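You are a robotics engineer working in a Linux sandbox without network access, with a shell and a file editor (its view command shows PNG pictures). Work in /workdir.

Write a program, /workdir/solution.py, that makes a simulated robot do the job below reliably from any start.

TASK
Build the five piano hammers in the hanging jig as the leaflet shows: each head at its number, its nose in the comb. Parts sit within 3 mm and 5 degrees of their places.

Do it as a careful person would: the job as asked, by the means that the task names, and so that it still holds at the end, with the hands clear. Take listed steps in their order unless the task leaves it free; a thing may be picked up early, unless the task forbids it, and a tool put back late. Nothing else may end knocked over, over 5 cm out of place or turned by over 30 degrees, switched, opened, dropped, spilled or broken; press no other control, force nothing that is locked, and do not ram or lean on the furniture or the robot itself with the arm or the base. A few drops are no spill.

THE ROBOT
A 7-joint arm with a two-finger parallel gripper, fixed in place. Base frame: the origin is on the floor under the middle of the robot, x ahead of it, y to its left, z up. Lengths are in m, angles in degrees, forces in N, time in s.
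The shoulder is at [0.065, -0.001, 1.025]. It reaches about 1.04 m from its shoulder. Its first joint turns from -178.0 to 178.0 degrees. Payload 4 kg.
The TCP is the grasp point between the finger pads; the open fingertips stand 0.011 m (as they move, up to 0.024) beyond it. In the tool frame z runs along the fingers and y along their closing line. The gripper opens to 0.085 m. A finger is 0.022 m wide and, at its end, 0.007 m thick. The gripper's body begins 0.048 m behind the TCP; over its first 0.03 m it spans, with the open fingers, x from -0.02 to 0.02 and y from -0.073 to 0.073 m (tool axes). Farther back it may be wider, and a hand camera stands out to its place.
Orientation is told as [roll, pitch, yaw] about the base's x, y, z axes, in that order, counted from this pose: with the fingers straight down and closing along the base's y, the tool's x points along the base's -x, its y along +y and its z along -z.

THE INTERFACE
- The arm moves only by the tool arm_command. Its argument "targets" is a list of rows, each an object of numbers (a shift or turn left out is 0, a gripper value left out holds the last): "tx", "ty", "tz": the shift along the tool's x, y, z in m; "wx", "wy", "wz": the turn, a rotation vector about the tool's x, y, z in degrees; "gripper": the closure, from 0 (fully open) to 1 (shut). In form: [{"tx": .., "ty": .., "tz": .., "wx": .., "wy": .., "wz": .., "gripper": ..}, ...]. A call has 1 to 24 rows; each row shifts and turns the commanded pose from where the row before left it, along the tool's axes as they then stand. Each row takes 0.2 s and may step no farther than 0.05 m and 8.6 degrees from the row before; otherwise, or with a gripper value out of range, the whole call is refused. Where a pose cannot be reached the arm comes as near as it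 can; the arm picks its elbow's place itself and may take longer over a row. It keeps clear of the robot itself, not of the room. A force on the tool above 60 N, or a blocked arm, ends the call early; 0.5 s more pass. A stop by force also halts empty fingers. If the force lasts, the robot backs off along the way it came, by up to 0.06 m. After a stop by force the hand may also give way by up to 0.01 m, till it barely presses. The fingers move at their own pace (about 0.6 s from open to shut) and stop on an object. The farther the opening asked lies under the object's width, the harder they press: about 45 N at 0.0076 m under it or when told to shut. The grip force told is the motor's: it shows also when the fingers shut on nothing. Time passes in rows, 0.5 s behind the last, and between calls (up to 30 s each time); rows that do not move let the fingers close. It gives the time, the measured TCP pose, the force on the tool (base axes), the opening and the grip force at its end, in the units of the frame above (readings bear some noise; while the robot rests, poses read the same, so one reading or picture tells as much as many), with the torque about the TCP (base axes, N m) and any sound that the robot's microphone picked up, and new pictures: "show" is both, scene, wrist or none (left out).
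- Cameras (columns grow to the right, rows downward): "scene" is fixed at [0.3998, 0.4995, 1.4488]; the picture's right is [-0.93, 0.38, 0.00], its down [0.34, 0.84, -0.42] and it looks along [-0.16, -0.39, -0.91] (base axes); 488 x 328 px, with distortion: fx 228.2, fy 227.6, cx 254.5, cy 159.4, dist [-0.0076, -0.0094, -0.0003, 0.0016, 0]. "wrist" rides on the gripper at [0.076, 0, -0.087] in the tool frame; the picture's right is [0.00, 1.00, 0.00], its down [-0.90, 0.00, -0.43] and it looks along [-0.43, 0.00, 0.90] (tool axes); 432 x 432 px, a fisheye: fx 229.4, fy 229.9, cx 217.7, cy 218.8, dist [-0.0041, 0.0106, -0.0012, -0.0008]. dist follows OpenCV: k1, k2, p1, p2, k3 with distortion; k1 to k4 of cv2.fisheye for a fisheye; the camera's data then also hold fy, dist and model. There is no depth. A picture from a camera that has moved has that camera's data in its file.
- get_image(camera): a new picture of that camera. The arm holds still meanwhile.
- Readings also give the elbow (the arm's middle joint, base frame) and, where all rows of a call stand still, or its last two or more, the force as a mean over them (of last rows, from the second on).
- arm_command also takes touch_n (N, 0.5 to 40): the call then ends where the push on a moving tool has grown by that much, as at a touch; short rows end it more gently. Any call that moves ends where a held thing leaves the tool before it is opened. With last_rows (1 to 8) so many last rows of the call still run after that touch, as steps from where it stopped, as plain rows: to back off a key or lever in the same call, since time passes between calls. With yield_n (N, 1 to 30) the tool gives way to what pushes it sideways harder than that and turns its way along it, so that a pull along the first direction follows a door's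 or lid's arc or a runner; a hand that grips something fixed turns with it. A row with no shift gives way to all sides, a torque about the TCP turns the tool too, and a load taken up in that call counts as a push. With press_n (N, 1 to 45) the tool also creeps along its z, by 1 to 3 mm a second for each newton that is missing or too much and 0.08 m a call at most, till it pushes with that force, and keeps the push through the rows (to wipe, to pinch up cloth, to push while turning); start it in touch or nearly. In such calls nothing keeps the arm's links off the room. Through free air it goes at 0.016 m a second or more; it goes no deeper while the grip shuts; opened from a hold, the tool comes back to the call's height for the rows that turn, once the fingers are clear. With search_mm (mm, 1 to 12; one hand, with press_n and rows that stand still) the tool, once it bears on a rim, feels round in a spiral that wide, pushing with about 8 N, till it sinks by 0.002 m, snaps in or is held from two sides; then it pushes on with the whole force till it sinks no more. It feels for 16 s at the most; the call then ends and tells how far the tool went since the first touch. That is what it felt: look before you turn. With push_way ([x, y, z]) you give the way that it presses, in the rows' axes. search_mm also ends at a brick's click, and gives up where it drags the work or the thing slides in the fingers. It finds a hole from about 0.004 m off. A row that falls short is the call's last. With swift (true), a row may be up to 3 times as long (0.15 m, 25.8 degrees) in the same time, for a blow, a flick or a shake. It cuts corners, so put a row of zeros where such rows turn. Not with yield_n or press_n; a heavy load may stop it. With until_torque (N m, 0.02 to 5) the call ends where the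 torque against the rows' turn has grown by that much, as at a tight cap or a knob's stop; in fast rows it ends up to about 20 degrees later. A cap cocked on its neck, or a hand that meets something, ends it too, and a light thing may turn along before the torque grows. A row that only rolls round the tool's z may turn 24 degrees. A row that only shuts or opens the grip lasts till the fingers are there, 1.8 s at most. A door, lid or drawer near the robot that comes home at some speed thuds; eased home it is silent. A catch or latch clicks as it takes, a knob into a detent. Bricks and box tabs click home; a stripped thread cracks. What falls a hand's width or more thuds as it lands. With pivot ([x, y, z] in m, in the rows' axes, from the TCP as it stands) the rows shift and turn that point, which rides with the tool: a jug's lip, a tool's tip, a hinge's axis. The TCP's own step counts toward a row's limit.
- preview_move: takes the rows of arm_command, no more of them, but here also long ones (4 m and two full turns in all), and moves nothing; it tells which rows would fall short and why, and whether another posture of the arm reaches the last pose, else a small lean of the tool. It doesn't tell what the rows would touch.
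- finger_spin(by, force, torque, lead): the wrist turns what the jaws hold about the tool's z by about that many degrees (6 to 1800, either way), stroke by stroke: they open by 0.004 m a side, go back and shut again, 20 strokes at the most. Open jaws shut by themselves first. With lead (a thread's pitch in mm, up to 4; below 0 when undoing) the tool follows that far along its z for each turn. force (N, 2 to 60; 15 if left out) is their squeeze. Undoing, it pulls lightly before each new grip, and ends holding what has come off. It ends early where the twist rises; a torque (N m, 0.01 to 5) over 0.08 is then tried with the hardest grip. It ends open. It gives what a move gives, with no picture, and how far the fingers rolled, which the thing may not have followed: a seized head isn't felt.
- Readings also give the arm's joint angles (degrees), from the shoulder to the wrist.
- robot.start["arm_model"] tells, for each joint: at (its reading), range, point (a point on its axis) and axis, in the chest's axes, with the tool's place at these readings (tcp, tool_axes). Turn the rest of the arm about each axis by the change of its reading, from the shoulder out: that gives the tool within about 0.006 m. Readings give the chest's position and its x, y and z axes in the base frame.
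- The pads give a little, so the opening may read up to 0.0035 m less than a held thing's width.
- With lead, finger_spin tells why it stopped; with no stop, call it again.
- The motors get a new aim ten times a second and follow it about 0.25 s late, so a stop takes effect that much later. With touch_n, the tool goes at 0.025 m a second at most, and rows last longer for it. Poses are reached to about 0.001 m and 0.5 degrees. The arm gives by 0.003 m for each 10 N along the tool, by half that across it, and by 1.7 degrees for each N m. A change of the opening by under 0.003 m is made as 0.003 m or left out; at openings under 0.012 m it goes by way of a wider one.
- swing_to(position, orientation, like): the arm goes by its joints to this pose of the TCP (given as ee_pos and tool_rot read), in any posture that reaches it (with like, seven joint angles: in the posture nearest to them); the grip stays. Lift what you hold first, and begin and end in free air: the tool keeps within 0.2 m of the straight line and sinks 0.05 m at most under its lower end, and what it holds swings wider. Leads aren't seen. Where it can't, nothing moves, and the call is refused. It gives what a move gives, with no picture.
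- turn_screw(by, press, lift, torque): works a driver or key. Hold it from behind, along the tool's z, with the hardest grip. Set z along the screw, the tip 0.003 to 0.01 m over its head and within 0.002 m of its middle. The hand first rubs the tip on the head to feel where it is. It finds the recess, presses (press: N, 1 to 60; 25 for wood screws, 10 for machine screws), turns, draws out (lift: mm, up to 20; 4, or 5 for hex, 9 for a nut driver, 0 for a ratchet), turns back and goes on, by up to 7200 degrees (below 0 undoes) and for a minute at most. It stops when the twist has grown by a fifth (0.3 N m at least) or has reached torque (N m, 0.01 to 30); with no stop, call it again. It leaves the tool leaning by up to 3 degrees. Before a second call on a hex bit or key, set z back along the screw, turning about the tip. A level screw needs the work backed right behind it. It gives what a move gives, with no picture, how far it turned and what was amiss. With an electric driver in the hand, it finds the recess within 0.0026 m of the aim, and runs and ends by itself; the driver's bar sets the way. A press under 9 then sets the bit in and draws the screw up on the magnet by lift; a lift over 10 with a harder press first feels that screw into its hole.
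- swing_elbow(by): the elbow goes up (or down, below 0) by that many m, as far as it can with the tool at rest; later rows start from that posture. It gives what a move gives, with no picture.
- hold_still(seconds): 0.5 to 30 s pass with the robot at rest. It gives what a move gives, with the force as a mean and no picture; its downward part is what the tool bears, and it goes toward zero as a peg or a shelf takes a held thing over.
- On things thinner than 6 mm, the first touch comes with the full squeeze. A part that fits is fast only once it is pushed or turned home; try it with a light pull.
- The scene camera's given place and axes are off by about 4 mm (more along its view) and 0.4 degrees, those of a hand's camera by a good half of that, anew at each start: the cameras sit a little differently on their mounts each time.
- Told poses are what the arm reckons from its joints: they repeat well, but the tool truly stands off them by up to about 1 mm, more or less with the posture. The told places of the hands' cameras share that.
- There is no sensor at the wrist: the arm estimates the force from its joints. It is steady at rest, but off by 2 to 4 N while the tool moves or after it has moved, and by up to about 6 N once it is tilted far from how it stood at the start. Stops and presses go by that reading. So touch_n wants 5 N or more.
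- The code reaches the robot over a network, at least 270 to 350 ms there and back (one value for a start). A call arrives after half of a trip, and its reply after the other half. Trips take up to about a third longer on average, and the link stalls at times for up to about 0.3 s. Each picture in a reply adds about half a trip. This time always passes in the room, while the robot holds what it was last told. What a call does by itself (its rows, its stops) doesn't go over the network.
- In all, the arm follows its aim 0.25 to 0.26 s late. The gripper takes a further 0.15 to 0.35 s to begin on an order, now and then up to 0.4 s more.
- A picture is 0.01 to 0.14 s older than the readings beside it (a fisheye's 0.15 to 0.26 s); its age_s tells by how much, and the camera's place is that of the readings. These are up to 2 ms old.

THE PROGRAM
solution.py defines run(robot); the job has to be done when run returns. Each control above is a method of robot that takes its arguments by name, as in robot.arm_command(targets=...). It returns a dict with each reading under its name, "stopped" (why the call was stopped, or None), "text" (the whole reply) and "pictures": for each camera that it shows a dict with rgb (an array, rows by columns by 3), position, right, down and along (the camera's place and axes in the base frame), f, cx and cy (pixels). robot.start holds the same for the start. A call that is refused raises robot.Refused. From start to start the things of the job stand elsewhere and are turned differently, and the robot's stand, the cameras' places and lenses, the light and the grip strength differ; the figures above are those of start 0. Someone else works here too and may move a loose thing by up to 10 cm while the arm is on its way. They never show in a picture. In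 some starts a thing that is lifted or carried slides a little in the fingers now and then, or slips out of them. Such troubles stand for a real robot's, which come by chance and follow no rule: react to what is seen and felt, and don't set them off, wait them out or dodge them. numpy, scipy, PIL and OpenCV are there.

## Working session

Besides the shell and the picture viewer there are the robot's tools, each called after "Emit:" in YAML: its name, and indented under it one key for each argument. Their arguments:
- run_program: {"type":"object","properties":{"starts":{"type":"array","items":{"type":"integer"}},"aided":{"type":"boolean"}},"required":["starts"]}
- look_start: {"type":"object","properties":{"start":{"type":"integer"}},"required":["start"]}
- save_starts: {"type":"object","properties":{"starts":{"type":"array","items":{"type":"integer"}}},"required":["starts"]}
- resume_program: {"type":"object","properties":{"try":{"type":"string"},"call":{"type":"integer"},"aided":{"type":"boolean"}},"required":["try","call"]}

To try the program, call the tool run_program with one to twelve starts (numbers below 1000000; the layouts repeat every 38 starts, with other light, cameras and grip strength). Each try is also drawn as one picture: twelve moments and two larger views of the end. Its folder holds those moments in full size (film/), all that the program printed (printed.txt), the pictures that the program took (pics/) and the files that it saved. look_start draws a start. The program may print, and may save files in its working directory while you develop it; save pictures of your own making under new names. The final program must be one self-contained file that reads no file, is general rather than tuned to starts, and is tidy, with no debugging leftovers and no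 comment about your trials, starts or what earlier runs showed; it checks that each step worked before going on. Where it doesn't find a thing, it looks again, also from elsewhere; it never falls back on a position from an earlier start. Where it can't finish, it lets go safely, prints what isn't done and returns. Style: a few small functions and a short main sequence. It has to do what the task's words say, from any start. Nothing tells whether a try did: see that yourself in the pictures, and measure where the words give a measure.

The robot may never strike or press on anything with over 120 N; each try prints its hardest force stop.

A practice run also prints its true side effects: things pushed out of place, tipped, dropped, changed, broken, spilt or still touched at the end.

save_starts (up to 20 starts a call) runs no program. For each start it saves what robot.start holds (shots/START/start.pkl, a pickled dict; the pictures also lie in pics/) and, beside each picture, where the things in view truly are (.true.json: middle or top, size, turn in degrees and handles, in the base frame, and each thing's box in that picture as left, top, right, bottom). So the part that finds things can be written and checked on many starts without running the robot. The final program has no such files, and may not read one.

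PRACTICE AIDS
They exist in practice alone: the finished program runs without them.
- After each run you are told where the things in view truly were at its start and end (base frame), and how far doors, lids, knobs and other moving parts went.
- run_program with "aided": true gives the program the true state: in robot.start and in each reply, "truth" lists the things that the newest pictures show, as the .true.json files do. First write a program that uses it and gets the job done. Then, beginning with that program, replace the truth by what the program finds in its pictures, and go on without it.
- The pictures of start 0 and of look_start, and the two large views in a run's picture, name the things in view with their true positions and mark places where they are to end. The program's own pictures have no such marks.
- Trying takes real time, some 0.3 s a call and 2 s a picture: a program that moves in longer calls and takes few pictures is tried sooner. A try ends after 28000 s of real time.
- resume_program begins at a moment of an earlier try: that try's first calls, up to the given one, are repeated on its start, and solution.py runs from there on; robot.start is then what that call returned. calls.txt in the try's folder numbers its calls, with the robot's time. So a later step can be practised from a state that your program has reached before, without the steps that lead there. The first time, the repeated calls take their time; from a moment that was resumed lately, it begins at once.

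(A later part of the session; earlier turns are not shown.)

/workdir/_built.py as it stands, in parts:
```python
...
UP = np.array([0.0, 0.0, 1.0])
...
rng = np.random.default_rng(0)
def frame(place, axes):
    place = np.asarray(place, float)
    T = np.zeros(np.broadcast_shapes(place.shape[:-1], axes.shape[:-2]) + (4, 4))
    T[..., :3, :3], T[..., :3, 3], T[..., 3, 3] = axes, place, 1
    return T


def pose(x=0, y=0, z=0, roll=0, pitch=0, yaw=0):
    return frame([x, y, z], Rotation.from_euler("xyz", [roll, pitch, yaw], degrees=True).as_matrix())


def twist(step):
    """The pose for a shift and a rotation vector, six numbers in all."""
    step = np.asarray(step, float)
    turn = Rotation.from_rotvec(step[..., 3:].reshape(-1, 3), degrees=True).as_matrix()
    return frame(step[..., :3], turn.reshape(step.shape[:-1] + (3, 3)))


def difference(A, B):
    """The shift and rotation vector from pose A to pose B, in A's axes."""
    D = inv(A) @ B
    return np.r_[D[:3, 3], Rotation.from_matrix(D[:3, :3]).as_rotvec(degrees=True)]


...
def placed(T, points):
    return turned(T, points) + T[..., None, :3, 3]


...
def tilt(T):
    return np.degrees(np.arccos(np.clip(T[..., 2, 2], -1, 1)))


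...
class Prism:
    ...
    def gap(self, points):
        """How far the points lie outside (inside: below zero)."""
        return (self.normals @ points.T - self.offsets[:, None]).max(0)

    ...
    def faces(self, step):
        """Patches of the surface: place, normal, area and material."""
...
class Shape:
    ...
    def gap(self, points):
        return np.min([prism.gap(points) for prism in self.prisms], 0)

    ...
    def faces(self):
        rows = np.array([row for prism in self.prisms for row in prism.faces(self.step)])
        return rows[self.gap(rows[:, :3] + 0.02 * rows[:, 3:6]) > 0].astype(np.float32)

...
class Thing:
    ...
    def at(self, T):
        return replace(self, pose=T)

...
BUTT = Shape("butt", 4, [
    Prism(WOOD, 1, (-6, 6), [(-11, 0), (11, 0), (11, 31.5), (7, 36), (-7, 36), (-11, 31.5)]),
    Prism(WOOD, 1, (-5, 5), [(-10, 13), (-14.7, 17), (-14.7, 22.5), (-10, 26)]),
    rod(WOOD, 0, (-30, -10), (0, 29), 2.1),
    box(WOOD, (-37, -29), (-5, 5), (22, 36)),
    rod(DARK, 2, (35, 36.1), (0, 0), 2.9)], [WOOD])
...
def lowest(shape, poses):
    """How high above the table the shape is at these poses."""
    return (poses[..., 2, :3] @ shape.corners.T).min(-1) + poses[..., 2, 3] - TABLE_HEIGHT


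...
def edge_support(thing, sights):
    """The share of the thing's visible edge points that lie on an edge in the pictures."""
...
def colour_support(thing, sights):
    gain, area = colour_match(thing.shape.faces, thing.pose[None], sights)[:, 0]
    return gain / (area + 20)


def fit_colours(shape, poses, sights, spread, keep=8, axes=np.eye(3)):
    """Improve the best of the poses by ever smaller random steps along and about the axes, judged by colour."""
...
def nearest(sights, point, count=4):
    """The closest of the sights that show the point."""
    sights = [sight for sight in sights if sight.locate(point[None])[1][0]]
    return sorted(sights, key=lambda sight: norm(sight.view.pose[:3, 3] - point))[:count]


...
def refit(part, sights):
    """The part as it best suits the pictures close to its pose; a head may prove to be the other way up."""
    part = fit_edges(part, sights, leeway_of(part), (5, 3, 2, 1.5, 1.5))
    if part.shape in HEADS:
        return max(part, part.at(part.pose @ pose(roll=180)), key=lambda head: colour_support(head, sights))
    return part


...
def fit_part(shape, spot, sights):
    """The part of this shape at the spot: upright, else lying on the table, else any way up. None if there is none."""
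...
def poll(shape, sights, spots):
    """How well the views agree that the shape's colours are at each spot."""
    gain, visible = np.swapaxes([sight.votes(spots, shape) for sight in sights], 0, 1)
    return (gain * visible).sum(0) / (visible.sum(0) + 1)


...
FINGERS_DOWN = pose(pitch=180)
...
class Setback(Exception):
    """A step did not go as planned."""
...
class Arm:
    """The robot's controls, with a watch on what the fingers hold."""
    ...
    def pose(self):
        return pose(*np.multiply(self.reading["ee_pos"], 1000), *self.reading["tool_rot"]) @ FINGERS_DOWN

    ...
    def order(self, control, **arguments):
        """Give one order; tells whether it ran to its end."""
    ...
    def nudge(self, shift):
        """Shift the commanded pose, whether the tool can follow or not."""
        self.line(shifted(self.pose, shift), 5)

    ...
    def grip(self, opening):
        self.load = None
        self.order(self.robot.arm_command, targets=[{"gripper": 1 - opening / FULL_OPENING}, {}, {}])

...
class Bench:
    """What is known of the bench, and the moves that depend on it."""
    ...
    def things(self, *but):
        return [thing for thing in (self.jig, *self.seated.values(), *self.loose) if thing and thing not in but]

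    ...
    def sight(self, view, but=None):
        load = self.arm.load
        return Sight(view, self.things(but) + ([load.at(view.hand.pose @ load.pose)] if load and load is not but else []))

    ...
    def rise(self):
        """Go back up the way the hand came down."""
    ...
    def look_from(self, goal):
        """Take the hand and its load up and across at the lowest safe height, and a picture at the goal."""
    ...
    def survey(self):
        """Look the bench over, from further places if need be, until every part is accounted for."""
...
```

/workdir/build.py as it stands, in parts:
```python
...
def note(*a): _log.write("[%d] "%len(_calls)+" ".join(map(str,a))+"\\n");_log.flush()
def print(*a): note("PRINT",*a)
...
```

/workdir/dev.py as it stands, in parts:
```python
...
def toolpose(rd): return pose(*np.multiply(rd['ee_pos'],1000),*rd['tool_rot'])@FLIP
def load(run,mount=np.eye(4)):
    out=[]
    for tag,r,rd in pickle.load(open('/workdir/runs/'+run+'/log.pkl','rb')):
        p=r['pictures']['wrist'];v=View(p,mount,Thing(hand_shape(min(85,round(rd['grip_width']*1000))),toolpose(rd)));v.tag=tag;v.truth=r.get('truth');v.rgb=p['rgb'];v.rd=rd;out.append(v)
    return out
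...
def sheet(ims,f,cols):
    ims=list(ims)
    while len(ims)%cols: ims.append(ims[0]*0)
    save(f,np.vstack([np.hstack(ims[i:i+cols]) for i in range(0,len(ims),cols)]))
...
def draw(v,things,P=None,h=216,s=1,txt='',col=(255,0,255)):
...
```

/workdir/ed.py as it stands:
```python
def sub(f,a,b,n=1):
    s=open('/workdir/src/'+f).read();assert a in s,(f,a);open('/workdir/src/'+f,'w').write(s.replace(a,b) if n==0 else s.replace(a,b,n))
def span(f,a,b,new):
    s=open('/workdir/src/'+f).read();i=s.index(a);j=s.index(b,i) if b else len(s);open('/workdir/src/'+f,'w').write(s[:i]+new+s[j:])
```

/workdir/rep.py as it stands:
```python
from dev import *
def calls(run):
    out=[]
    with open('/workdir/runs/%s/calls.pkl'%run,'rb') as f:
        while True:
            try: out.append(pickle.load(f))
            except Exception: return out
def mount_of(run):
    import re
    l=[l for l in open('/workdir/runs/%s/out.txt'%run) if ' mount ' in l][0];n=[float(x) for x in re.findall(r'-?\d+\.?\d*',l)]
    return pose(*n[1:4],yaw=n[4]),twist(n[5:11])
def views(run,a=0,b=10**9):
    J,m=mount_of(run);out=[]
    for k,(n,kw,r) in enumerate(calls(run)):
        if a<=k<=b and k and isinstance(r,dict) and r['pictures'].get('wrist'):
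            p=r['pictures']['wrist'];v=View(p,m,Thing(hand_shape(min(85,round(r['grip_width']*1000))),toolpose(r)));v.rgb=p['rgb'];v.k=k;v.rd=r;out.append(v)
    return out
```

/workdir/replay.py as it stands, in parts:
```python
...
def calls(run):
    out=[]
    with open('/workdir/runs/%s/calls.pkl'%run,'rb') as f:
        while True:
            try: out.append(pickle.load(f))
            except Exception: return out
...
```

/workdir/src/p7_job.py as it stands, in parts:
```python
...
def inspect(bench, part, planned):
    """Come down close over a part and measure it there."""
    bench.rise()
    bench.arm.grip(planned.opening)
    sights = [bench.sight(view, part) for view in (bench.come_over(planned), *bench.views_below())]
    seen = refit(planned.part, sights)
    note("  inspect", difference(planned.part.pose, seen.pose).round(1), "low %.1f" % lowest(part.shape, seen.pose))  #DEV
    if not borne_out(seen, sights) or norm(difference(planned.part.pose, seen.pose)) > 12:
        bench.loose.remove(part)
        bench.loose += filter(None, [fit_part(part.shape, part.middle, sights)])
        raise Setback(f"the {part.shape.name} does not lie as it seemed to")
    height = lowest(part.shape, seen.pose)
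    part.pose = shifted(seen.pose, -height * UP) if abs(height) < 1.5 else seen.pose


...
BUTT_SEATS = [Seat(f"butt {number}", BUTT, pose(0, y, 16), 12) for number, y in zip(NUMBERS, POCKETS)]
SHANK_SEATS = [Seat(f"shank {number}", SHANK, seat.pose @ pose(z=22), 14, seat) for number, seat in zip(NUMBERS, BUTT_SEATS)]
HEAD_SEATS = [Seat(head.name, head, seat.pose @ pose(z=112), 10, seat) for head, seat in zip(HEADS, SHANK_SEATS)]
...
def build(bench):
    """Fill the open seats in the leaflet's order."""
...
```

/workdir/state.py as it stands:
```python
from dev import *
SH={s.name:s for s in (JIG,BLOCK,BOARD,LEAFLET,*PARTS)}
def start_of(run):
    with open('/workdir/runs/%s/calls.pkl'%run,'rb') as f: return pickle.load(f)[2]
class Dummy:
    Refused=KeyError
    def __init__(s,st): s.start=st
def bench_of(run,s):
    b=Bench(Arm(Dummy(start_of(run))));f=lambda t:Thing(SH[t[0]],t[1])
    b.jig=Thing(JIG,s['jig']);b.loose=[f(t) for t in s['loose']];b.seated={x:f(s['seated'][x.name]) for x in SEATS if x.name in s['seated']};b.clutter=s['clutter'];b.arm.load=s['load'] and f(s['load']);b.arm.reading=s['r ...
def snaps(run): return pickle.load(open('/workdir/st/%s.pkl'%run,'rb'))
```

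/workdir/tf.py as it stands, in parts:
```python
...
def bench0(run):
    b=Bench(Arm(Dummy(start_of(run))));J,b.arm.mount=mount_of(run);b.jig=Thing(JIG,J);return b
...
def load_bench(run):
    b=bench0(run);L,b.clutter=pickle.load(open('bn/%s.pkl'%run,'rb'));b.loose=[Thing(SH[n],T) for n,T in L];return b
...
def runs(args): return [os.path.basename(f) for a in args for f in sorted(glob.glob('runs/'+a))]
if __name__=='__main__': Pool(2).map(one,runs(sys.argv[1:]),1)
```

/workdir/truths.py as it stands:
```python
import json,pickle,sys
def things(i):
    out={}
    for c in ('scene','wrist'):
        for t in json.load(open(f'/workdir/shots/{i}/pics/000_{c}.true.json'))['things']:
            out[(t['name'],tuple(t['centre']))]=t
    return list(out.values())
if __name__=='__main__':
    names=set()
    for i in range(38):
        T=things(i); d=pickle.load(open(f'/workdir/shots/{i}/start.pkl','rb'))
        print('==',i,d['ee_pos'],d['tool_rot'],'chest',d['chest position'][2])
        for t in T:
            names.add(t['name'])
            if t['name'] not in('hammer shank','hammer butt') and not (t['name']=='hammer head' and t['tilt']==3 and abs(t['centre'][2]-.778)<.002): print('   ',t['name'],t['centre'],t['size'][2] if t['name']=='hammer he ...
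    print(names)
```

```bash
cd /workdir; export OMP_NUM_THREADS=1 OPENBLAS_NUM_THREADS=1; awk -F'[][]' '$2>=168 && $2<=249' runs/016_start85/out.txt | grep "   fit" | cut -c1-100 | head -20; cat > t1.py <<'E'
from tf import *
V=views('016_start85',169,198);print([v.k for v in V])
ims=[draw(v,[],(457,298,780),h=55,s=3) for v in V[:11]]
V=views('016_start85',265,271);ims+=[draw(V[1],[],(457,298,780),h=83,s=2)[:330,:330]]
V=views('016_start106',256,284);b=bench0('016_start106')
N=sorted(V,key=lambda v:norm(v.pose[:3,3]-(814,13,746)))[:4]
ims+=[draw(v,[],(814,13,746),h=165,s=1) for v in N]
sheet(ims,'a.png',4)
E
python t1.py; awk -F'[][]' '$2>=255 && $2<=284' runs/016_start106/out.txt | grep -v still | cut -c1-100 | head; grep -m2 "leaflet" runs/016_start106/out.txt
```

```text
[194]    fit butt [451. 288. 796.] tilt 70 colour 0.57 edges 0.42 views 4
[194]    fit butt [451. 285. 794.] tilt 80 colour 0.61 edges 0.48 views 4
[194]    fit butt [654. -63. 758.] tilt 0 colour 0.33 edges 0.40 views 4
[194]    fit butt [459. 286. 753.] tilt 40 colour 0.54 edges 0.34 views 4
[194]    fit butt [ 65. 343. 746.] tilt 90 colour 0.26 edges 0.32 views 4
[194]    fit butt [227. 586. 758.] tilt 0 colour 0.75 edges 0.28 views 4
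[194]    fit butt [ 70. 333. 751.] tilt 102 colour 0.30 edges 0.38 views 4
[194]    fit butt [216. 585. 746.] tilt 90 colour 0.75 edges 0.30 views 4
[194]    fit butt [450. 286. 795.] tilt 79 colour 0.61 edges 0.43 views 4
[194]    fit butt [ 88. 329. 764.] tilt 90 colour 0.32 edges 0.23 views 4
[194]    fit butt [236. 575. 771.] tilt 83 colour 0.67 edges 0.32 views 4
[194]    fit butt [238. 596. 758.] tilt 0 colour 0.75 edges 0.31 views 4
[194]    fit butt [210. 578. 746.] tilt 90 colour 0.73 edges 0.32 views 4
[194]    fit butt [ 67. 334. 746.] tilt 90 colour 0.28 edges 0.34 views 4
[194]    fit butt [ 84. 337. 758.] tilt 0 colour 0.31 edges 0.17 views 4
[194]    fit butt [655. -92. 746.] tilt 90 colour 0.32 edges 0.45 views 4
[223]    fit butt [451. 289. 796.] tilt 68 colour 0.50 edges 0.41 views 4
[223]    fit butt [224. 597. 753.] tilt 40 colour 0.87 edges 0.27 views 4
[223]    fit butt [252. 623. 758.] tilt 0 colour 0.82 edges 0.30 views 4
[223]    fit butt [229. 587. 761.] tilt 115 colour 0.86 edges 0.28 views 4
[171, 173, 176, 178, 180, 182, 184, 187, 190, 192, 194, 197]
[255]   stopped: the held thing left the tool; the commanded pose is now the measured one
[255] PRINT Looking again, because the butt slipped out of the fingers.
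[284]    fit butt [817.  20. 752.] tilt 132 colour 0.81 edges 0.64 views 4
[284]   found butt [ 338. -201.   12.] tilt 132
[284] PRINT Looking again, because no part for butt 88 is within reach.
[33]    fit leaflet [802. 302. 873.] tilt 0 colour 0.60 edges 0.50 views 11
[33]   found leaflet [322.  82. 132.] tilt 0
```

View /workdir/v/a.png

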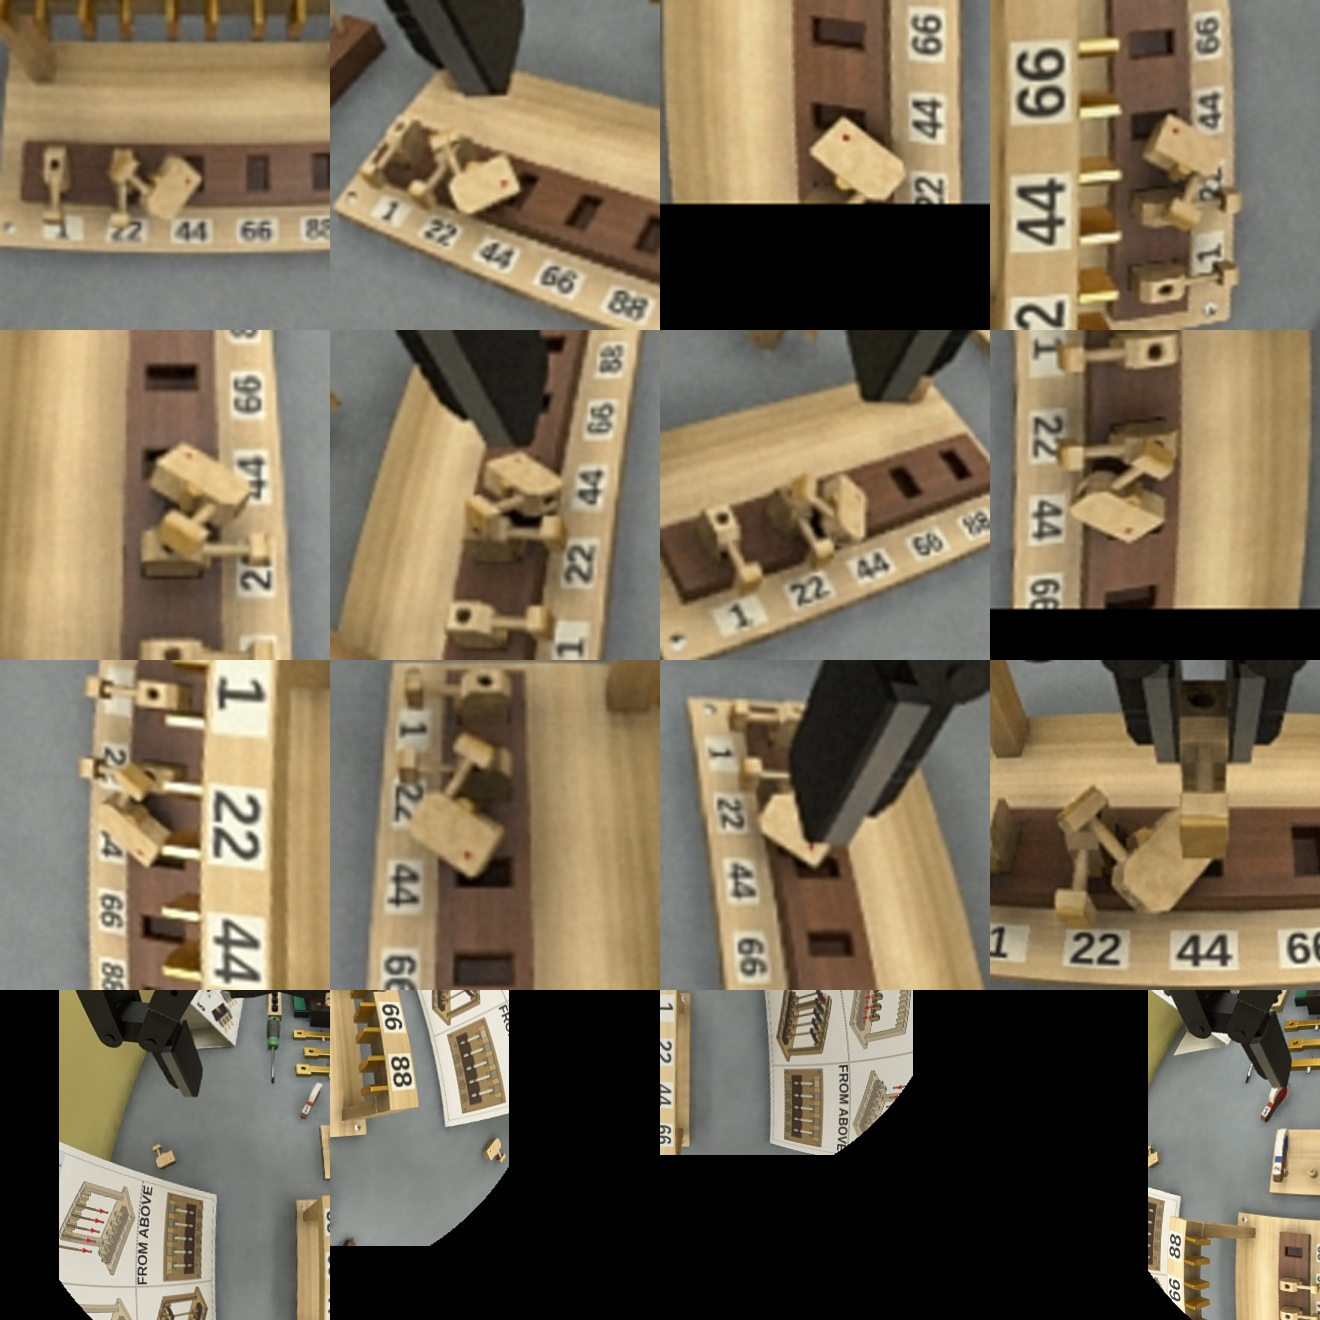

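```bash
cd /workdir; export OMP_NUM_THREADS=1 OPENBLAS_NUM_THREADS=1; cat > drops.py <<'E'
"""drops.py runs: where dropped parts came to rest, by the truth"""
from tf import *
def items(r): return [t for t in r.get('truth',[]) if t['name'].startswith('hammer')] if isinstance(r,dict) else []
for run in runs(sys.argv[1:]):
    C=calls(run)
    try: J,_=mount_of(run)
    except Exception: continue
    for k,(n,kw,r) in enumerate(C):
        if isinstance(r,dict) and ('left the tool' in (r.get('stopped') or '')):
            old=[t for c in C[:k] for t in items(c[2])];new={}
            for c in C[k:k+45]:
                for t in items(c[2]):
                    if all(o['name']!=t['name'] or norm(np.subtract(o['centre'],t['centre']))>.003 for o in old): new.setdefault((t['name'],tuple(np.round(t['centre'],2))),t)
            P=toolpose(r)[:3,3];f=lambda p:placed(inv(J),np.array([p],float))[0].round().astype(int).tolist()
            print(run,k,'tcp',f(toolpose(C[k-1][2])[:3,3]),f(P),[(t['name'][7:],f(np.multiply(t['centre'],1000)),t['tilt']) for t in new.values()][:2])
E
python drops.py '013*' '016*' '01[012]*' '00[5-9]*'
```

```text
013_start0 858 tcp [-140, 10, 214] [-138, 13, 214] [('head', [-91, -26, 5], 90)]
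013_start30 87 tcp [90, 229, 99] [90, 228, 98] [('butt', [70, 294, 6], 90)]
013_start30 174 tcp [12, 284, 215] [18, 237, 217] [('butt', [48, 262, 29], 45), ('butt', [56, 262, 30], 61)]
013_start5 565 tcp [112, 207, 340] [103, 152, 318] [('shank', [36, 167, 9], 83), ('shank', [36, 166, 10], 83)]
016_start106 255 tcp [151, -51, 233] [158, -82, 232] [('butt', [330, -194, 24], 89), ('butt', [334, -208, 6], 90)]
016_start81 43 tcp [-43, 154, 42] [-44, 154, 73] [('butt', [-59, 135, 17], 14), ('butt', [-56, 139, 18], 0)]
016_start85 168 tcp [-55, -58, 225] [-43, -43, 226] [('butt', [-6, 23, 47], 85)]
016_start85 278 tcp [-91, 38, 226] [-122, 50, 231] [('butt', [18, -195, 35], 74), ('butt', [47, -210, 15], 90)]Traceback (most recent call last):
  File "/workdir/drops.py", line 5, in <module>
    C=calls(run)
  File "/workdir/rep.py", line 4, in calls
    with open('/workdir/runs/%s/calls.pkl'%run,'rb') as f:
         ~~~~^^^^^^^^^^^^^^^^^^^^^^^^^^^^^^^^^^^^^^^
FileNotFoundError: [Errno 2] No such file or directory: '/workdir/runs/010_start11/calls.pkl'
```

```bash
cd /workdir; grep "^\[766\]" runs/016_start76/out.txt | awk '{printf "%s %s %s; ", $3,$(NF-1),$NF}'; echo; cat runs/016_start*/out.txt | grep "still?" | awk '{n=$(NF-1); k=$3 ($4 ~ /^[a-z]/ ? $4 : "") " " (n==1?"single":"multi"); if(!(k in m)||$NF<m[k]) m[k]=$NF; c[k]++; s[k]+=$NF} END{for(k in m) printf "%s min %s mean %.2f n %d\n",k,m[k],s[k]/c[k],c[k]}' | sort; grep -E "seated|MOVE|short|load" runs/016_start76/out.txt | tail -32 | cut -c1-150
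```

```text
butt 4 0.76; butt 4 0.71; butt 4 0.72; butt 4 0.79; butt 4 0.78; shank 4 0.83; shank 3 0.75; shank 2 0.78; shank 1 0.61; head 4 0.81; head 4 0.80; head 4 0.67; head 4 0.84; head 4 0.83; shank 4 0.97; peg 4 0.78; All the jig.; cpu cpu 128; 
butt multi min 0.59 mean 0.75 n 90
butt single min 0.68 mean 0.81 n 70
head multi min 0.66 mean 0.83 n 99
head single min 0.63 mean 0.85 n 31
pegboard multi min 0.78 mean 0.78 n 1
pegboard single min 0.71 mean 0.76 n 8
shank multi min 0.60 mean 0.78 n 86
shank single min 0.45 mean 0.68 n 109
shankblock multi min 0.89 mean 0.95 n 19
shankblock single min 0.85 mean 0.91 n 47
[455] MOVE shank to shank 88 t 983.2 w 5.7 cost 0.0 0.4 lean 0 0
[476]   load [ 0.2 -0.2  0.  -0.1  0.3 -0. ] 0.77 alt [-10.5  -0.2 -11.4  -0.1   7.7  -0. ] 0.76
[477]   load [ 0.  -0.1 -0.1 -0.1  0.  -0. ] 0.74 alt [-10.6  -0.2  -7.6  -0.1   7.   -0. ] 0.77
[491]   short -0.5
[498]   seated [-0.8  1.   0.2  0.2  0.1  0. ] 0.77
[498] MOVE head 1 to head 1 t 1067.5 w 10.6 cost 0.4 0.8 lean 10 5
[518]   load [-0.3 -0.4  0.6 -0.2 -0.2  0.4] 0.79 alt [ -5.7  -0.2   3.4  -0.1 -11.9   0.4] 0.47
[519]   load [-0.3 -0.   0.4 -0.1 -0.3  0.1] 0.79 alt [-1.  -0.   1.3 -0.1 -1.   0.1] 0.80
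[531]   short 0.0
[538]   seated [ 2.6 -0.9  1.1  0.2  5.5 -0.1] 0.89
[538] MOVE head 22 to (array([-140.,   10.,   18.]), 'tilt 0') t 1139.1 w 77.2 cost 11.5 23.3 lean 45 45
[560]   load [ 1.4 -0.6 -0.  -0.1 -0.   0.1] 0.78 alt [ 1.5 -0.6 -0.2 -0.1  0.   0.1] 0.77
[576] MOVE head 22 to head 22 t 1224.8 w 10.6 cost 0.4 0.8 lean 7 5
[597]   load [ 0.1 -0.7  0.7 -0.1  0.3  0. ] 0.75 alt [-0.5 -0.7  1.5 -0.1 -0.4  0. ] 0.77
[598]   load [-0.2 -0.   0.2 -0.  -0.1  0. ] 0.78 alt [-1.4 -0.1  1.8 -0.  -1.4 -0.1] 0.79
[610]   short -0.2
[617]   seated [ 2.3 -0.9  1.4 -0.4  5.1 -0. ] 0.90
[617] MOVE head 44 to head 44 t 1308.7 w 10.6 cost 0.1 0.5 lean 3 0
[637]   load [-0.1 -0.3 -0.2 -0.1 -0.4  0.2] 0.77 alt [-0.8 -0.4  0.8 -0.1 -1.1  0.1] 0.78
[638]   load [-0.1 -0.   0.1 -0.1 -0.1  0. ] 0.81 alt [-4.3 -0.3  5.1 -0.1 -7.9 -0.4] 0.56
[650]   short 0.5
[657]   seated [ 2.3 -0.1  1.6 -0.2  5.   0.1] 0.94
[657] MOVE head 66 to head 66 t 1377.9 w 10.6 cost 0.1 0.6 lean 2 0
[677]   load [ 0.1 -0.4  0.3 -0.1 -0.   0.4] 0.73 alt [-0.8 -0.4  1.6 -0.1 -0.8  0.4] 0.69
[678]   load [-0.1 -0.   0.1 -0.  -0.1  0. ] 0.77 alt [-0.8 -0.   1.2 -0.  -0.7 -0. ] 0.74
[690]   short 0.7
[697]   seated [ 2.   0.4  1.2 -1.1  4.1 -0.1] 0.93
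[697] MOVE head 88 to head 88 t 1446.7 w 10.6 cost 0.1 0.7 lean 3 0
[717]   load [ 0.3 -0.3  0.4 -0.   0.1  0. ] 0.72 alt [ -4.4  -0.    4.5   0.  -11.9   0.2] 0.52
[718]   load [-0.1 -0.   0.2 -0.  -0.   0. ] 0.79 alt [ -7.6   0.3   5.7   0.1 -16.3   0.3] 0.50
[730]   short -0.2
[737]   seated [ 2.  -0.1  1.9 -0.2  4.6  0.4] 0.94
```

```bash
cd /workdir; export OMP_NUM_THREADS=1 OPENBLAS_NUM_THREADS=1; cat > endt.py <<'E'
"""endt.py runs: the last truth of each part, in the jig's frame"""
from tf import *
for run in runs(sys.argv[1:]):
    C=calls(run);J,_=mount_of(run);last={}
    for c in C[-30:]:
        for t in (c[2].get('truth',[]) if isinstance(c[2],dict) else []):
            if t['name'].startswith('hammer'):
                p=placed(inv(J),np.multiply([t['centre']],1000))[0];last[(t['name'][7:],-round(p[1]/42))]=(p,t['tilt'],t['yaw'])
    print(run,*['%s '%k+' '.join('%.0f,%.0f,%.0f/%d'%(p[0],p[1]+42*i,p[2],tl) for (n,i),(p,tl,y) in sorted(last.items()) if n==k) for k in('butt','shank','head')],sep='\n   ')
E
python endt.py 016_start76
```

```text
016_start76
   butt -13,-1,34/0 -13,-1,34/0 -13,-1,34/0 -13,-1,34/0 -13,-1,34/0
   shank 1,-1,95/2 1,-1,95/1 1,-1,95/2 1,-1,95/1 1,-1,96/2
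   head 24,-2,148/6 24,-2,148/5 24,-1,148/6 24,0,148/4 24,-1,148/5
```

```bash
cd /workdir; ls runs | tr '\n' ' '; echo; grep -l "press_n" runs/*/calls.txt | head; grep -h "press_n" runs/*/calls.txt | cut -c1-200 | head; awk -F'[][]' '$2>=638 && $2<=657' runs/016_start76/out.txt | cut -c1-150; python - <<'E'
import json
d=json.load(open('/workdir/shots/0/pics/000_scene.true.json'));print(d.keys());print({k:v for k,v in d.items() if k!='things'});print([t for t in d['things'] if 'head' in t['name']][0])
E
```

```text
002_start1 004_start0 005_start0 006_start0 007_start29 008_start0 009_start9 010_start11 010_start14 010_start15 010_start2 010_start20 010_start21 010_start24 010_start27 010_start30 010_start34 010_start35 010_start5 012_start1 013_start0 013_start11 013_start14 013_start19 013_start2 013_start3 013_start30 013_start37 013_start4 013_start5 013_start6 013_start9 014_start19 015_start38 015_start39 015_start40 015_start41 015_start42 015_start43 015_start44 015_start45 015_start46 015_start47 015_start48 015_start49 016_start106 016_start113 016_start76 016_start79 016_start81 016_start85 
[638]   load [-0.1 -0.   0.1 -0.1 -0.1  0. ] 0.81 alt [-4.3 -0.3  5.1 -0.1 -7.9 -0.4] 0.56
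[638]   jig [ 0.01 -0.14  0.05 -0.    0.    0.05] 0.80
[638]   under [-0.34 -0.18  0.15 -0.01  0.25 -0.05] mouth [ 0.15 -0.16  0.15] 0.69
[640]   at [ 0.1 -0.  -0.1 -0.1 -0.1 -0. ]
[641]    press 2 behind -0.1 [479.6 170.3] [-1.1, 2.4, 1.2] 
[642]    press 4 behind -0.2 [479.5 170.3] [-0.1, 1.5, 1.0] 
[643]    press 6 behind -0.1 [479.7 170.3] [-1.4, 0.9, 1.8] 
[644]    press 8 behind 0.2 [479.5 170.2] [-1.1, 1.3, 1.9] 
[645]    press 10 behind 0.1 [479.5 170.1] [0.5, 0.6, 3.3] 
[646]    press 12 behind 0.3 [479.8 170.3] [-0.1, 0.6, 3.0] 
[647]    press 14 behind 1.7 [480.1 170.5] [-0.4, -0.4, 5.8] 
[648]    press 15 behind 2.6 [479.9 170.3] [-0.3, -0.4, 6.7] 
[649]    press 16 behind 3.6 [480.2 171.6] [0.1, 0.3, 8.5] 
[650]   short 0.5
[657]   seated [ 2.3 -0.1  1.6 -0.2  5.   0.1] 0.94
[657] MOVE head 66 to head 66 t 1377.9 w 10.6 cost 0.1 0.6 lean 2 0
dict_keys(['time_s', 'things'])
{'time_s': 0.0}
{'name': 'hammer head', 'centre': [0.51, 0.062, 0.774], 'size': [0.011, 0.077, 0.04], 'yaw': -147.0, 'tilt': 9, 'foot_top_z': [0.75, 0.797], 'box': [167, 137, 186, 151]}
```

View /workdir/runs/016_start76/film.png

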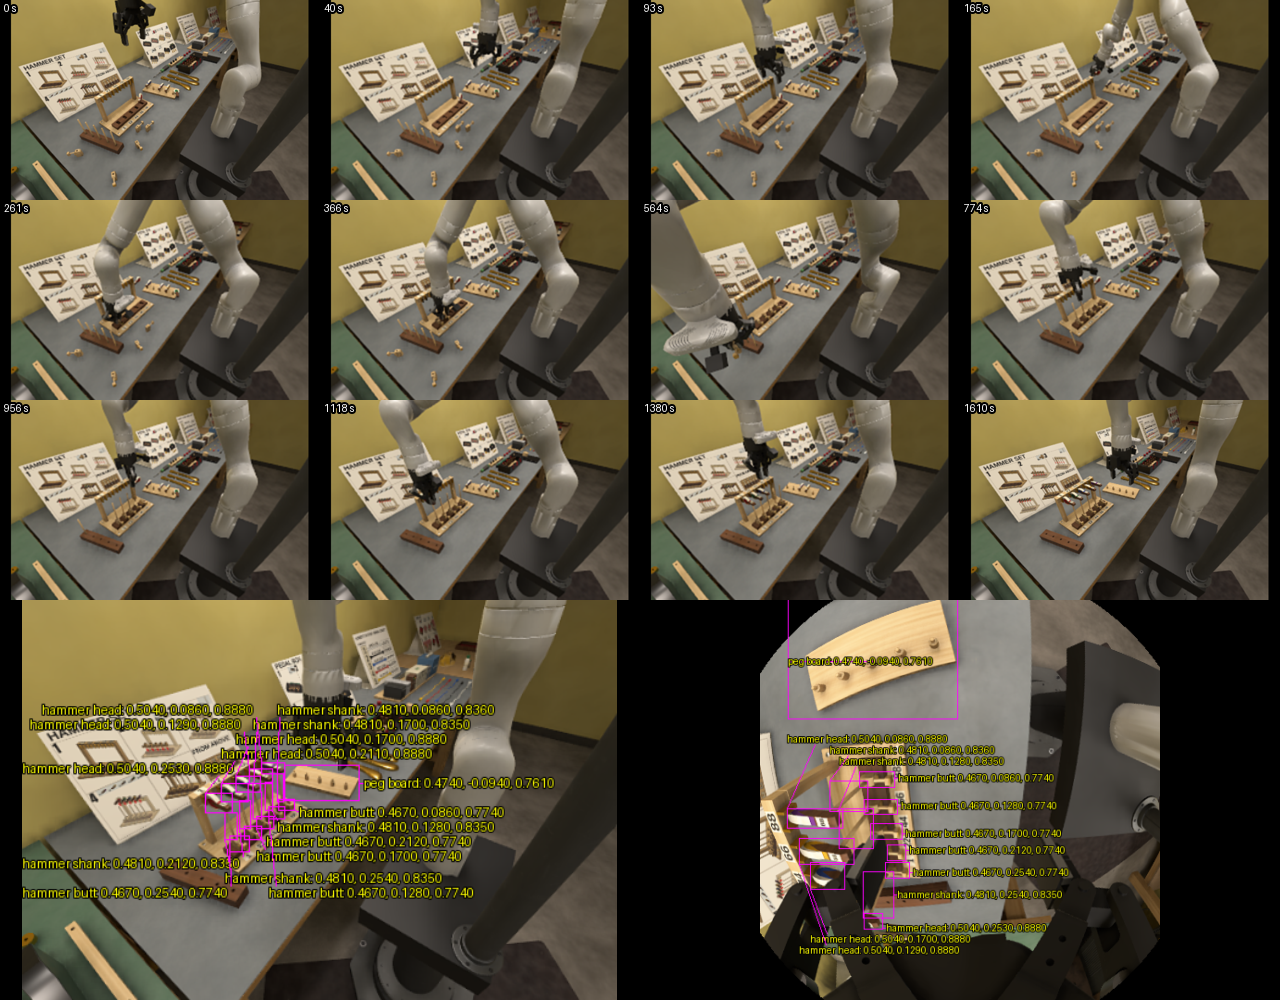

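```bash
cd /workdir; python - <<'E'
from ed import *
span('p7_job.py','    seen = refit(planned.part, sights)','    height = lowest(part.shape','''    seen = refit(planned.part, sights)
    note("  inspect", difference(planned.part.pose, seen.pose).round(1), "low %.1f" % lowest(part.shape, seen.pose), "edges %.2f" % edge_support(seen, sights))  #DEV
    if edge_support(seen, sights) < 0.42 or norm(difference(planned.part.pose, seen.pose)) > 12:
        bench.loose.remove(part)
        bench.loose += filter(None, [fit_part(part.shape, part.middle, sights)])
        raise Setback(f"the {part.shape.name} does not lie as it seemed to")
''')
E
cat > xf.py <<'E'
SEATS = [s[k] for k in (0, 2) for s in (BUTT_SEATS, SHANK_SEATS, HEAD_SEATS)]
_press = Arm.press
def press(self, travel, give):
    if give < 2: return _press(self, travel, give)
    top = self.pose[2, 3]
    sunk = _press(self, travel, give)
    for k in range(5):
        self.nudge(-2.5 * UP)
        note("   FIRM", "%.1f" % (top - self.pose[2, 3] - sunk), self.reading["wrist_force"], self.reading["text"][-150:].replace("\n", " ") if k == 4 or "sound" in self.reading["text"] else "")
    self.order(self.robot.hold_still, seconds=1)
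    self.nudge(12 * UP)
    return sunk
Arm.press = press
def run(robot):
    bench = Bench(Arm(robot))
    bench.survey()
    build(bench)
    bench.rise(); bench.arm.grip(85)
    bench.look_from(bench.jig.pose @ pose(-60, 40, 260, 0, -10, 0) @ FINGERS_DOWN)
E
python build.py xf.py
```

```text
(no output)
```

Emit:
run_program:
  starts: [57]
  aided: true

```text
start 57: the program ran to its end; ended at 775 s after 364 calls; force stops 0; side effects: none; picture: runs/017_start57/film.png
truly, at the start (base frame, m): hammer butt middle [0.397, -0.414, 0.758], turned -85.0 degrees; hammer shank middle [0.322, -0.364, 0.803], turned 175.0 degrees; hammer head middle [-0.134, -0.439, 0.778], turned 84.0 degrees; hammer butt middle [0.312, -0.611, 0.758], turned -21.0 degrees; hammer shank middle [0.319, -0.403, 0.803], turned 175.0 degrees; hammer head middle [-0.072, -0.236, 0.754], turned 93.0 degrees; hammer butt middle [0.412, -0.519, 0.758], turned 75.0 degrees; hammer shank middle [0.315, -0.443, 0.803], turned 175.0 degrees; hammer head middle [-0.138, -0.482, 0.778], turned 84.0 degrees; hammer butt middle [0.076, -0.335, 0.758], turned 159.0 degrees; hammer shank middle [0.312, -0.483, 0.803], turned 175.0 degrees; hammer head middle [-0.125, -0.351, 0.778], turned 84.0 degrees; hammer butt middle [0.241, -0.368, 0.758], turned -46.0 degrees; hammer shank middle [0.309, -0.523, 0.803], turned 175.0 degrees; hammer head middle [-0.129, -0.395, 0.778], turned 84.0 degrees; treble key block middle [0.577, -0.412, 0.784], turned -180.0 degrees
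truly, at the end (base frame, m): hammer butt middle [0.397, -0.414, 0.758], turned -85.0 degrees; hammer shank middle [0.322, -0.364, 0.803], turned 175.0 degrees; hammer head middle [0.205, -0.454, 0.888], turned 179.0 degrees; hammer butt middle [0.312, -0.611, 0.758], turned -21.0 degrees; hammer shank middle [0.319, -0.404, 0.803], turned 175.0 degrees; hammer head middle [-0.072, -0.236, 0.754], turned 93.0 degrees; hammer butt middle [0.412, -0.519, 0.758], turned 75.0 degrees; hammer shank middle [0.12, -0.431, 0.835], turned 31.0 degrees; hammer head middle [0.12, -0.454, 0.888], turned 180.0 degrees; hammer butt middle [0.204, -0.417, 0.774], turned -180.0 degrees; hammer shank middle [0.204, -0.431, 0.835], turned 118.0 degrees; hammer head middle [-0.124, -0.352, 0.778], turned 84.0 degrees; hammer butt middle [0.12, -0.417, 0.774], turned -180.0 degrees; hammer shank middle [0.309, -0.523, 0.803], turned 175.0 degrees; hammer head middle [-0.129, -0.396, 0.778], turned 84.0 degrees; shank block middle [0.315, -0.443, 0.754], turned 175.0 degrees
```

```bash
cd /workdir; grep -E "MOVE|FIRM|seated|short|PRINT|Trace|Error|Setback" runs/017_start57/out.txt | cut -c1-130; python endt.py 017_start57
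```

```text
[37] MOVE butt to butt 1 t 127.8 w 12 cost 0.3 0.5 lean 10 10
[72]    FIRM 0.0 [-0.7, 0.8, 8.7] 
[73]    FIRM 0.3 [-1.3, 2.6, 14.6] 
[74]    FIRM 0.4 [-1.8, 3.6, 19.0] 
[75]    FIRM 3.8 [-0.4, 2.0, 15.9] 
[76]    FIRM 3.9 [-2.1, 2.7, 20.5] he tool's z of: [360.0, -80.0] chest position: [-0.0001, 0.0002, 1.0248] chest axes: [[1.0, 0.0
[78]   short 0.5
[85]   seated [ 0.  -0.4  0.3 -0.3 -0.2 -0.3] 0.74
[85] MOVE butt to (array([-140.,  100.,   18.]), 'tilt 0') t 234.2 w 12 cost 0.2 8.8 lean 0 0
[120] MOVE shank to shank 1 t 315.4 w 5.7 cost 0.0 0.4 lean 0 0
[157]    FIRM 0.0 [0.2, -0.7, 8.0] 
[158]    FIRM 0.1 [0.1, -0.8, 12.6] 
[159]    FIRM 2.2 [1.0, -0.7, 11.5] 
[160]    FIRM 4.1 [0.3, -1.0, 12.5] 
[161]    FIRM 6.9 [0.5, 0.3, 12.4] t the tool's z of: [90.0, -360.0] chest position: [-0.0, 0.0001, 1.0248] chest axes: [[1.0, 0.0
[163]   short -0.3
[170]   seated [ 0.2 -0.4  0.1 -0.7 -1.2  0. ] 0.79
[170] MOVE head 1 to head 1 t 413.3 w 10.6 cost 0.1 0.5 lean 3 0
[204]    FIRM 0.0 [0.3, -0.3, 6.0] 
[205]    FIRM 0.3 [0.3, 0.0, 9.3] 
[206]    FIRM 0.5 [0.2, -0.1, 12.8] 
[207]    FIRM 0.7 [0.6, -0.4, 18.3] 
[208]    FIRM 0.7 [0.2, -0.1, 21.3] t the tool's z of: [360.0, -70.0] chest position: [-0.0, 0.0002, 1.0248] chest axes: [[1.0, 0.
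[210]   short 0.6
[217]   seated [ 2.6  0.8  0.7 -0.5  5.4 -1.3] 0.89
[217] MOVE butt to butt 44 t 505.1 w 12 cost 0.3 0.5 lean 10 10
[251]    FIRM 0.0 [-0.7, 1.3, 7.4] 
[252]    FIRM 0.1 [-1.2, 3.2, 13.9] 
[253]    FIRM 0.2 [-1.8, 4.7, 18.1] 
[254]    FIRM 3.1 [-2.8, 3.8, 17.1] 
[255]    FIRM 4.3 [-2.0, 4.0, 18.8] t the tool's z of: [360.0, -70.0] chest position: [-0.0, 0.0002, 1.0248] chest axes: [[1.0, 0.
[257]   short 0.1
[263]   seated [-0.7 -0.3  0.8 -0.4  0.   0.3] 0.70
[263] MOVE shank to shank 44 t 581.9 w 5.7 cost 0.0 0.3 lean 0 0
[301]    FIRM 0.0 [-0.3, 0.4, 7.3] 
[302]    FIRM 0.3 [-0.8, 1.1, 11.6] 
[303]    FIRM 2.4 [-0.2, 0.6, 11.4] 
[304]    FIRM 4.7 [-2.0, 0.5, 12.3] 
[305]    FIRM 7.1 [-1.6, -0.1, 13.0] t the tool's z of: [360.0, -90.0] chest position: [-0.0, 0.0001, 1.0248] chest axes: [[1.0, 0
[307]   short 0.1
[314]   seated [ 0.1  0.3 -0.1 -0.   0.2 -0. ] 0.76
[314] MOVE head 44 to head 44 t 687.9 w 10.6 cost 0.1 0.9 lean 4 0
[347]    FIRM 0.0 [0.0, 1.3, 7.4] 
[348]    FIRM 0.2 [1.1, 0.6, 11.2] 
[349]    FIRM 0.3 [0.8, 1.3, 15.0] 
[350]    FIRM 0.6 [0.6, 3.0, 21.1] 
[351]    FIRM 0.7 [0.1, 2.3, 24.8] t the tool's z of: [360.0, -60.0] chest position: [-0.0, 0.0003, 1.0248] chest axes: [[1.0, 0.0
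[353]   short 0.6
[360]   seated [ 2.4 -0.2  1.2  0.6  5.6 -0.3] 0.94
017_start57
   butt 89,-2,18/0 181,-18,18/0 -13,0,34/0 -13,0,34/0
   shank -26,-11,63/0 93,21,63/0 1,0,95/1 1,0,95/2
   head 24,1,148/6 24,0,148/6 -194,18,14/11 -34,3,38/3
```

```bash
cd /workdir; export OMP_NUM_THREADS=1 OPENBLAS_NUM_THREADS=1; cat > t1.py <<'E'
from tf import *
def case(run,a,k,seats):
    V=views(run,a,k);b=load_bench('013_start9') if False else bench0(run)
    for s in seats: b.seated[s]=Thing(s.shape,b.jig.pose@s.pose)
    return b,[b.sight(v) for v in V]
def rand_guesses(shape,spot,n):
    axes=Rotation.random(n,random_state=rng).as_matrix()
    own=rng.choice(shape.faces[shape.faces[:,7]==shape.marks[0],:3],n)
    return frame(spot+rng.normal(size=(n,3))*4-(axes@own[...,None])[...,0],axes)
if __name__=='__main__':
    b,S=case('016_start85',169,194,SEATS[:2]);true=np.array([457,298,784.])
    spots=b.spots([4,12,22,34,46,58]);v=poll(BUTT,S,spots);near=norm(spots[:,:2]-true[:2],axis=1)<40;k=np.where(near,v,-1).argmax();spot=spots[k];print(spot,v[k],v.max())
    for cnt,n,keep in((4,1500,8),(6,1500,8),(6,4000,16)):
        N=nearest(S,spot,cnt);out=[];t0=time.process_time()
        for i in range(8):
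            p=fit_colours(BUTT,rand_guesses(BUTT,spot,n),N,(5,5,5,17,17,17),keep);c=colour_support(p,N);p=refit(p,N)
            out.append('%.0f/%.0f c%.2f e%.2f'%(norm(p.middle-true),tilt(p.pose),c,edge_support(p,N)))
        print(cnt,n,keep,'%.1fs'%((time.process_time()-t0)/8),*out,sep=' | ')
E
python t1.py
```

```text
[463.76 278.96 774.  ] 0.90288067 0.90288067
4 | 1500 | 8 | 0.4s | 15/74 c0.62 e0.42 | 17/75 c0.61 e0.42 | 18/81 c0.63 e0.49 | 18/82 c0.62 e0.48 | 21/89 c0.57 e0.41 | 19/72 c0.61 e0.37 | 18/77 c0.56 e0.39 | 18/73 c0.60 e0.41
6 | 1500 | 8 | 0.4s | 20/82 c0.61 e0.50 | 19/82 c0.63 e0.51 | 19/80 c0.63 e0.49 | 20/82 c0.59 e0.50 | 20/82 c0.62 e0.51 | 18/80 c0.60 e0.48 | 16/79 c0.62 e0.47 | 19/81 c0.65 e0.51
6 | 4000 | 16 | 0.9s | 10/82 c0.52 e0.80 | 19/81 c0.64 e0.51 | 19/81 c0.64 e0.52 | 19/81 c0.64 e0.49 | 10/83 c0.53 e0.81 | 20/85 c0.64 e0.48 | 19/81 c0.62 e0.50 | 19/81 c0.63 e0.51
```

```bash
cd /workdir; export OMP_NUM_THREADS=1 OPENBLAS_NUM_THREADS=1; cat > t2.py <<'E'
from t1 import *
def flips(shape):
    core=pose(*shape.prisms[0].corners.mean(0))
    return [core@twist([0,0,0,*t])@inv(core) for t in 180*np.eye(4)[:,:3]]
def trial(shape,S,spot,true):
    for cnt,n,keep in((4,1500,8),(6,1500,8)):
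        N=nearest(S,spot,cnt);out=[];t0=time.process_time()
        for i in range(8):
            r=fit_colours(shape,rand_guesses(shape,spot,n),N,(5,5,5,17,17,17),keep)
            p=max((refit(r.at(r.pose@f),N) for f in flips(shape)),key=lambda p:edge_support(p,N))
            out.append('%.0f/%.0f c%.2f e%.2f'%(norm(p.middle-true),tilt(p.pose),colour_support(p,N),edge_support(p,N)))
        print(cnt,n,keep,'%.1fs'%((time.process_time()-t0)/8),*out,sep=' | ')
b,S=case('016_start85',169,194,SEATS[:2]);true=placed(b.jig.pose,np.array([[-6,23,47.]]))[0]
trial(BUTT,S,np.array([463.76,278.96,774.]),true)
b,S=case('016_start106',256,284,SEATS[:4]);trial(BUTT,S,np.array([814,13,752.]),np.array([814,13,746.]))
E
python t2.py
```

```text
4 | 1500 | 8 | 0.8s | 25/76 c0.50 e0.49 | 23/76 c0.49 e0.49 | 25/80 c0.42 e0.53 | 12/81 c0.60 e0.49 | 23/99 c0.57 e0.46 | 15/73 c0.58 e0.40 | 24/79 c0.53 e0.50 | 14/74 c0.61 e0.43
6 | 1500 | 8 | 1.0s | 23/82 c0.43 e0.53 | 22/82 c0.42 e0.53 | 14/80 c0.63 e0.48 | 15/82 c0.61 e0.50 | 23/84 c0.41 e0.53 | 14/81 c0.60 e0.52 | 22/80 c0.42 e0.52 | 14/81 c0.64 e0.52
4 | 1500 | 8 | 0.8s | 1/89 c0.79 e0.79 | 1/91 c0.79 e0.81 | 2/95 c0.81 e0.78 | 2/92 c0.79 e0.80 | 2/95 c0.81 e0.79 | 1/91 c0.79 e0.81 | 1/92 c0.79 e0.80 | 2/96 c0.81 e0.78
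6 | 1500 | 8 | 0.8s | 1/91 c0.76 e0.79 | 1/92 c0.76 e0.78 | 9/128 c0.71 e0.63 | 2/93 c0.76 e0.80 | 2/91 c0.76 e0.78 | 1/90 c0.76 e0.77 | 3/84 c0.75 e0.76 | 11/105 c0.64 e0.57
```

```bash
cd /workdir; export OMP_NUM_THREADS=1 OPENBLAS_NUM_THREADS=1; cat > t2.py <<'E'
from t1 import *
b,S=case('016_start85',169,194,SEATS[:2]);spot=np.array([463.76,278.96,774.]);N=nearest(S,spot,6)
R=[refit(fit_colours(BUTT,rand_guesses(BUTT,spot,4000),N,(5,5,5,17,17,17),16),N) for i in range(10)]
R.sort(key=lambda p:-edge_support(p,N));good,bad=R[0],R[-3]
print(edge_support(good,N),edge_support(bad,N),difference(good.pose,bad.pose),(inv(b.jig.pose)@good.pose).round(2),[min(t.gap(placed(p.pose,BUTT.cloud)).min() for t in b.things()) for p in (good,bad)])
pickle.dump(good.pose,open('good85.pkl','wb'))
sheet([draw(s.view,[p],good.middle,h=36,s=3) for p in (good,bad) for s in N],'a.png',6)
E
python t2.py
```

```text
0.8056603773584906 0.47285067873303166 [ -1.64   5.95   0.21  -1.39   2.67 -34.92] [[-0.53 -0.26 -0.81  2.4 ]
 [-0.62 -0.53  0.58  3.93]
 [-0.58  0.81  0.12 37.63]
 [ 0.    0.    0.    1.  ]] [np.float64(-1.5553387243775205), np.float64(3.0114794609189843)]
```

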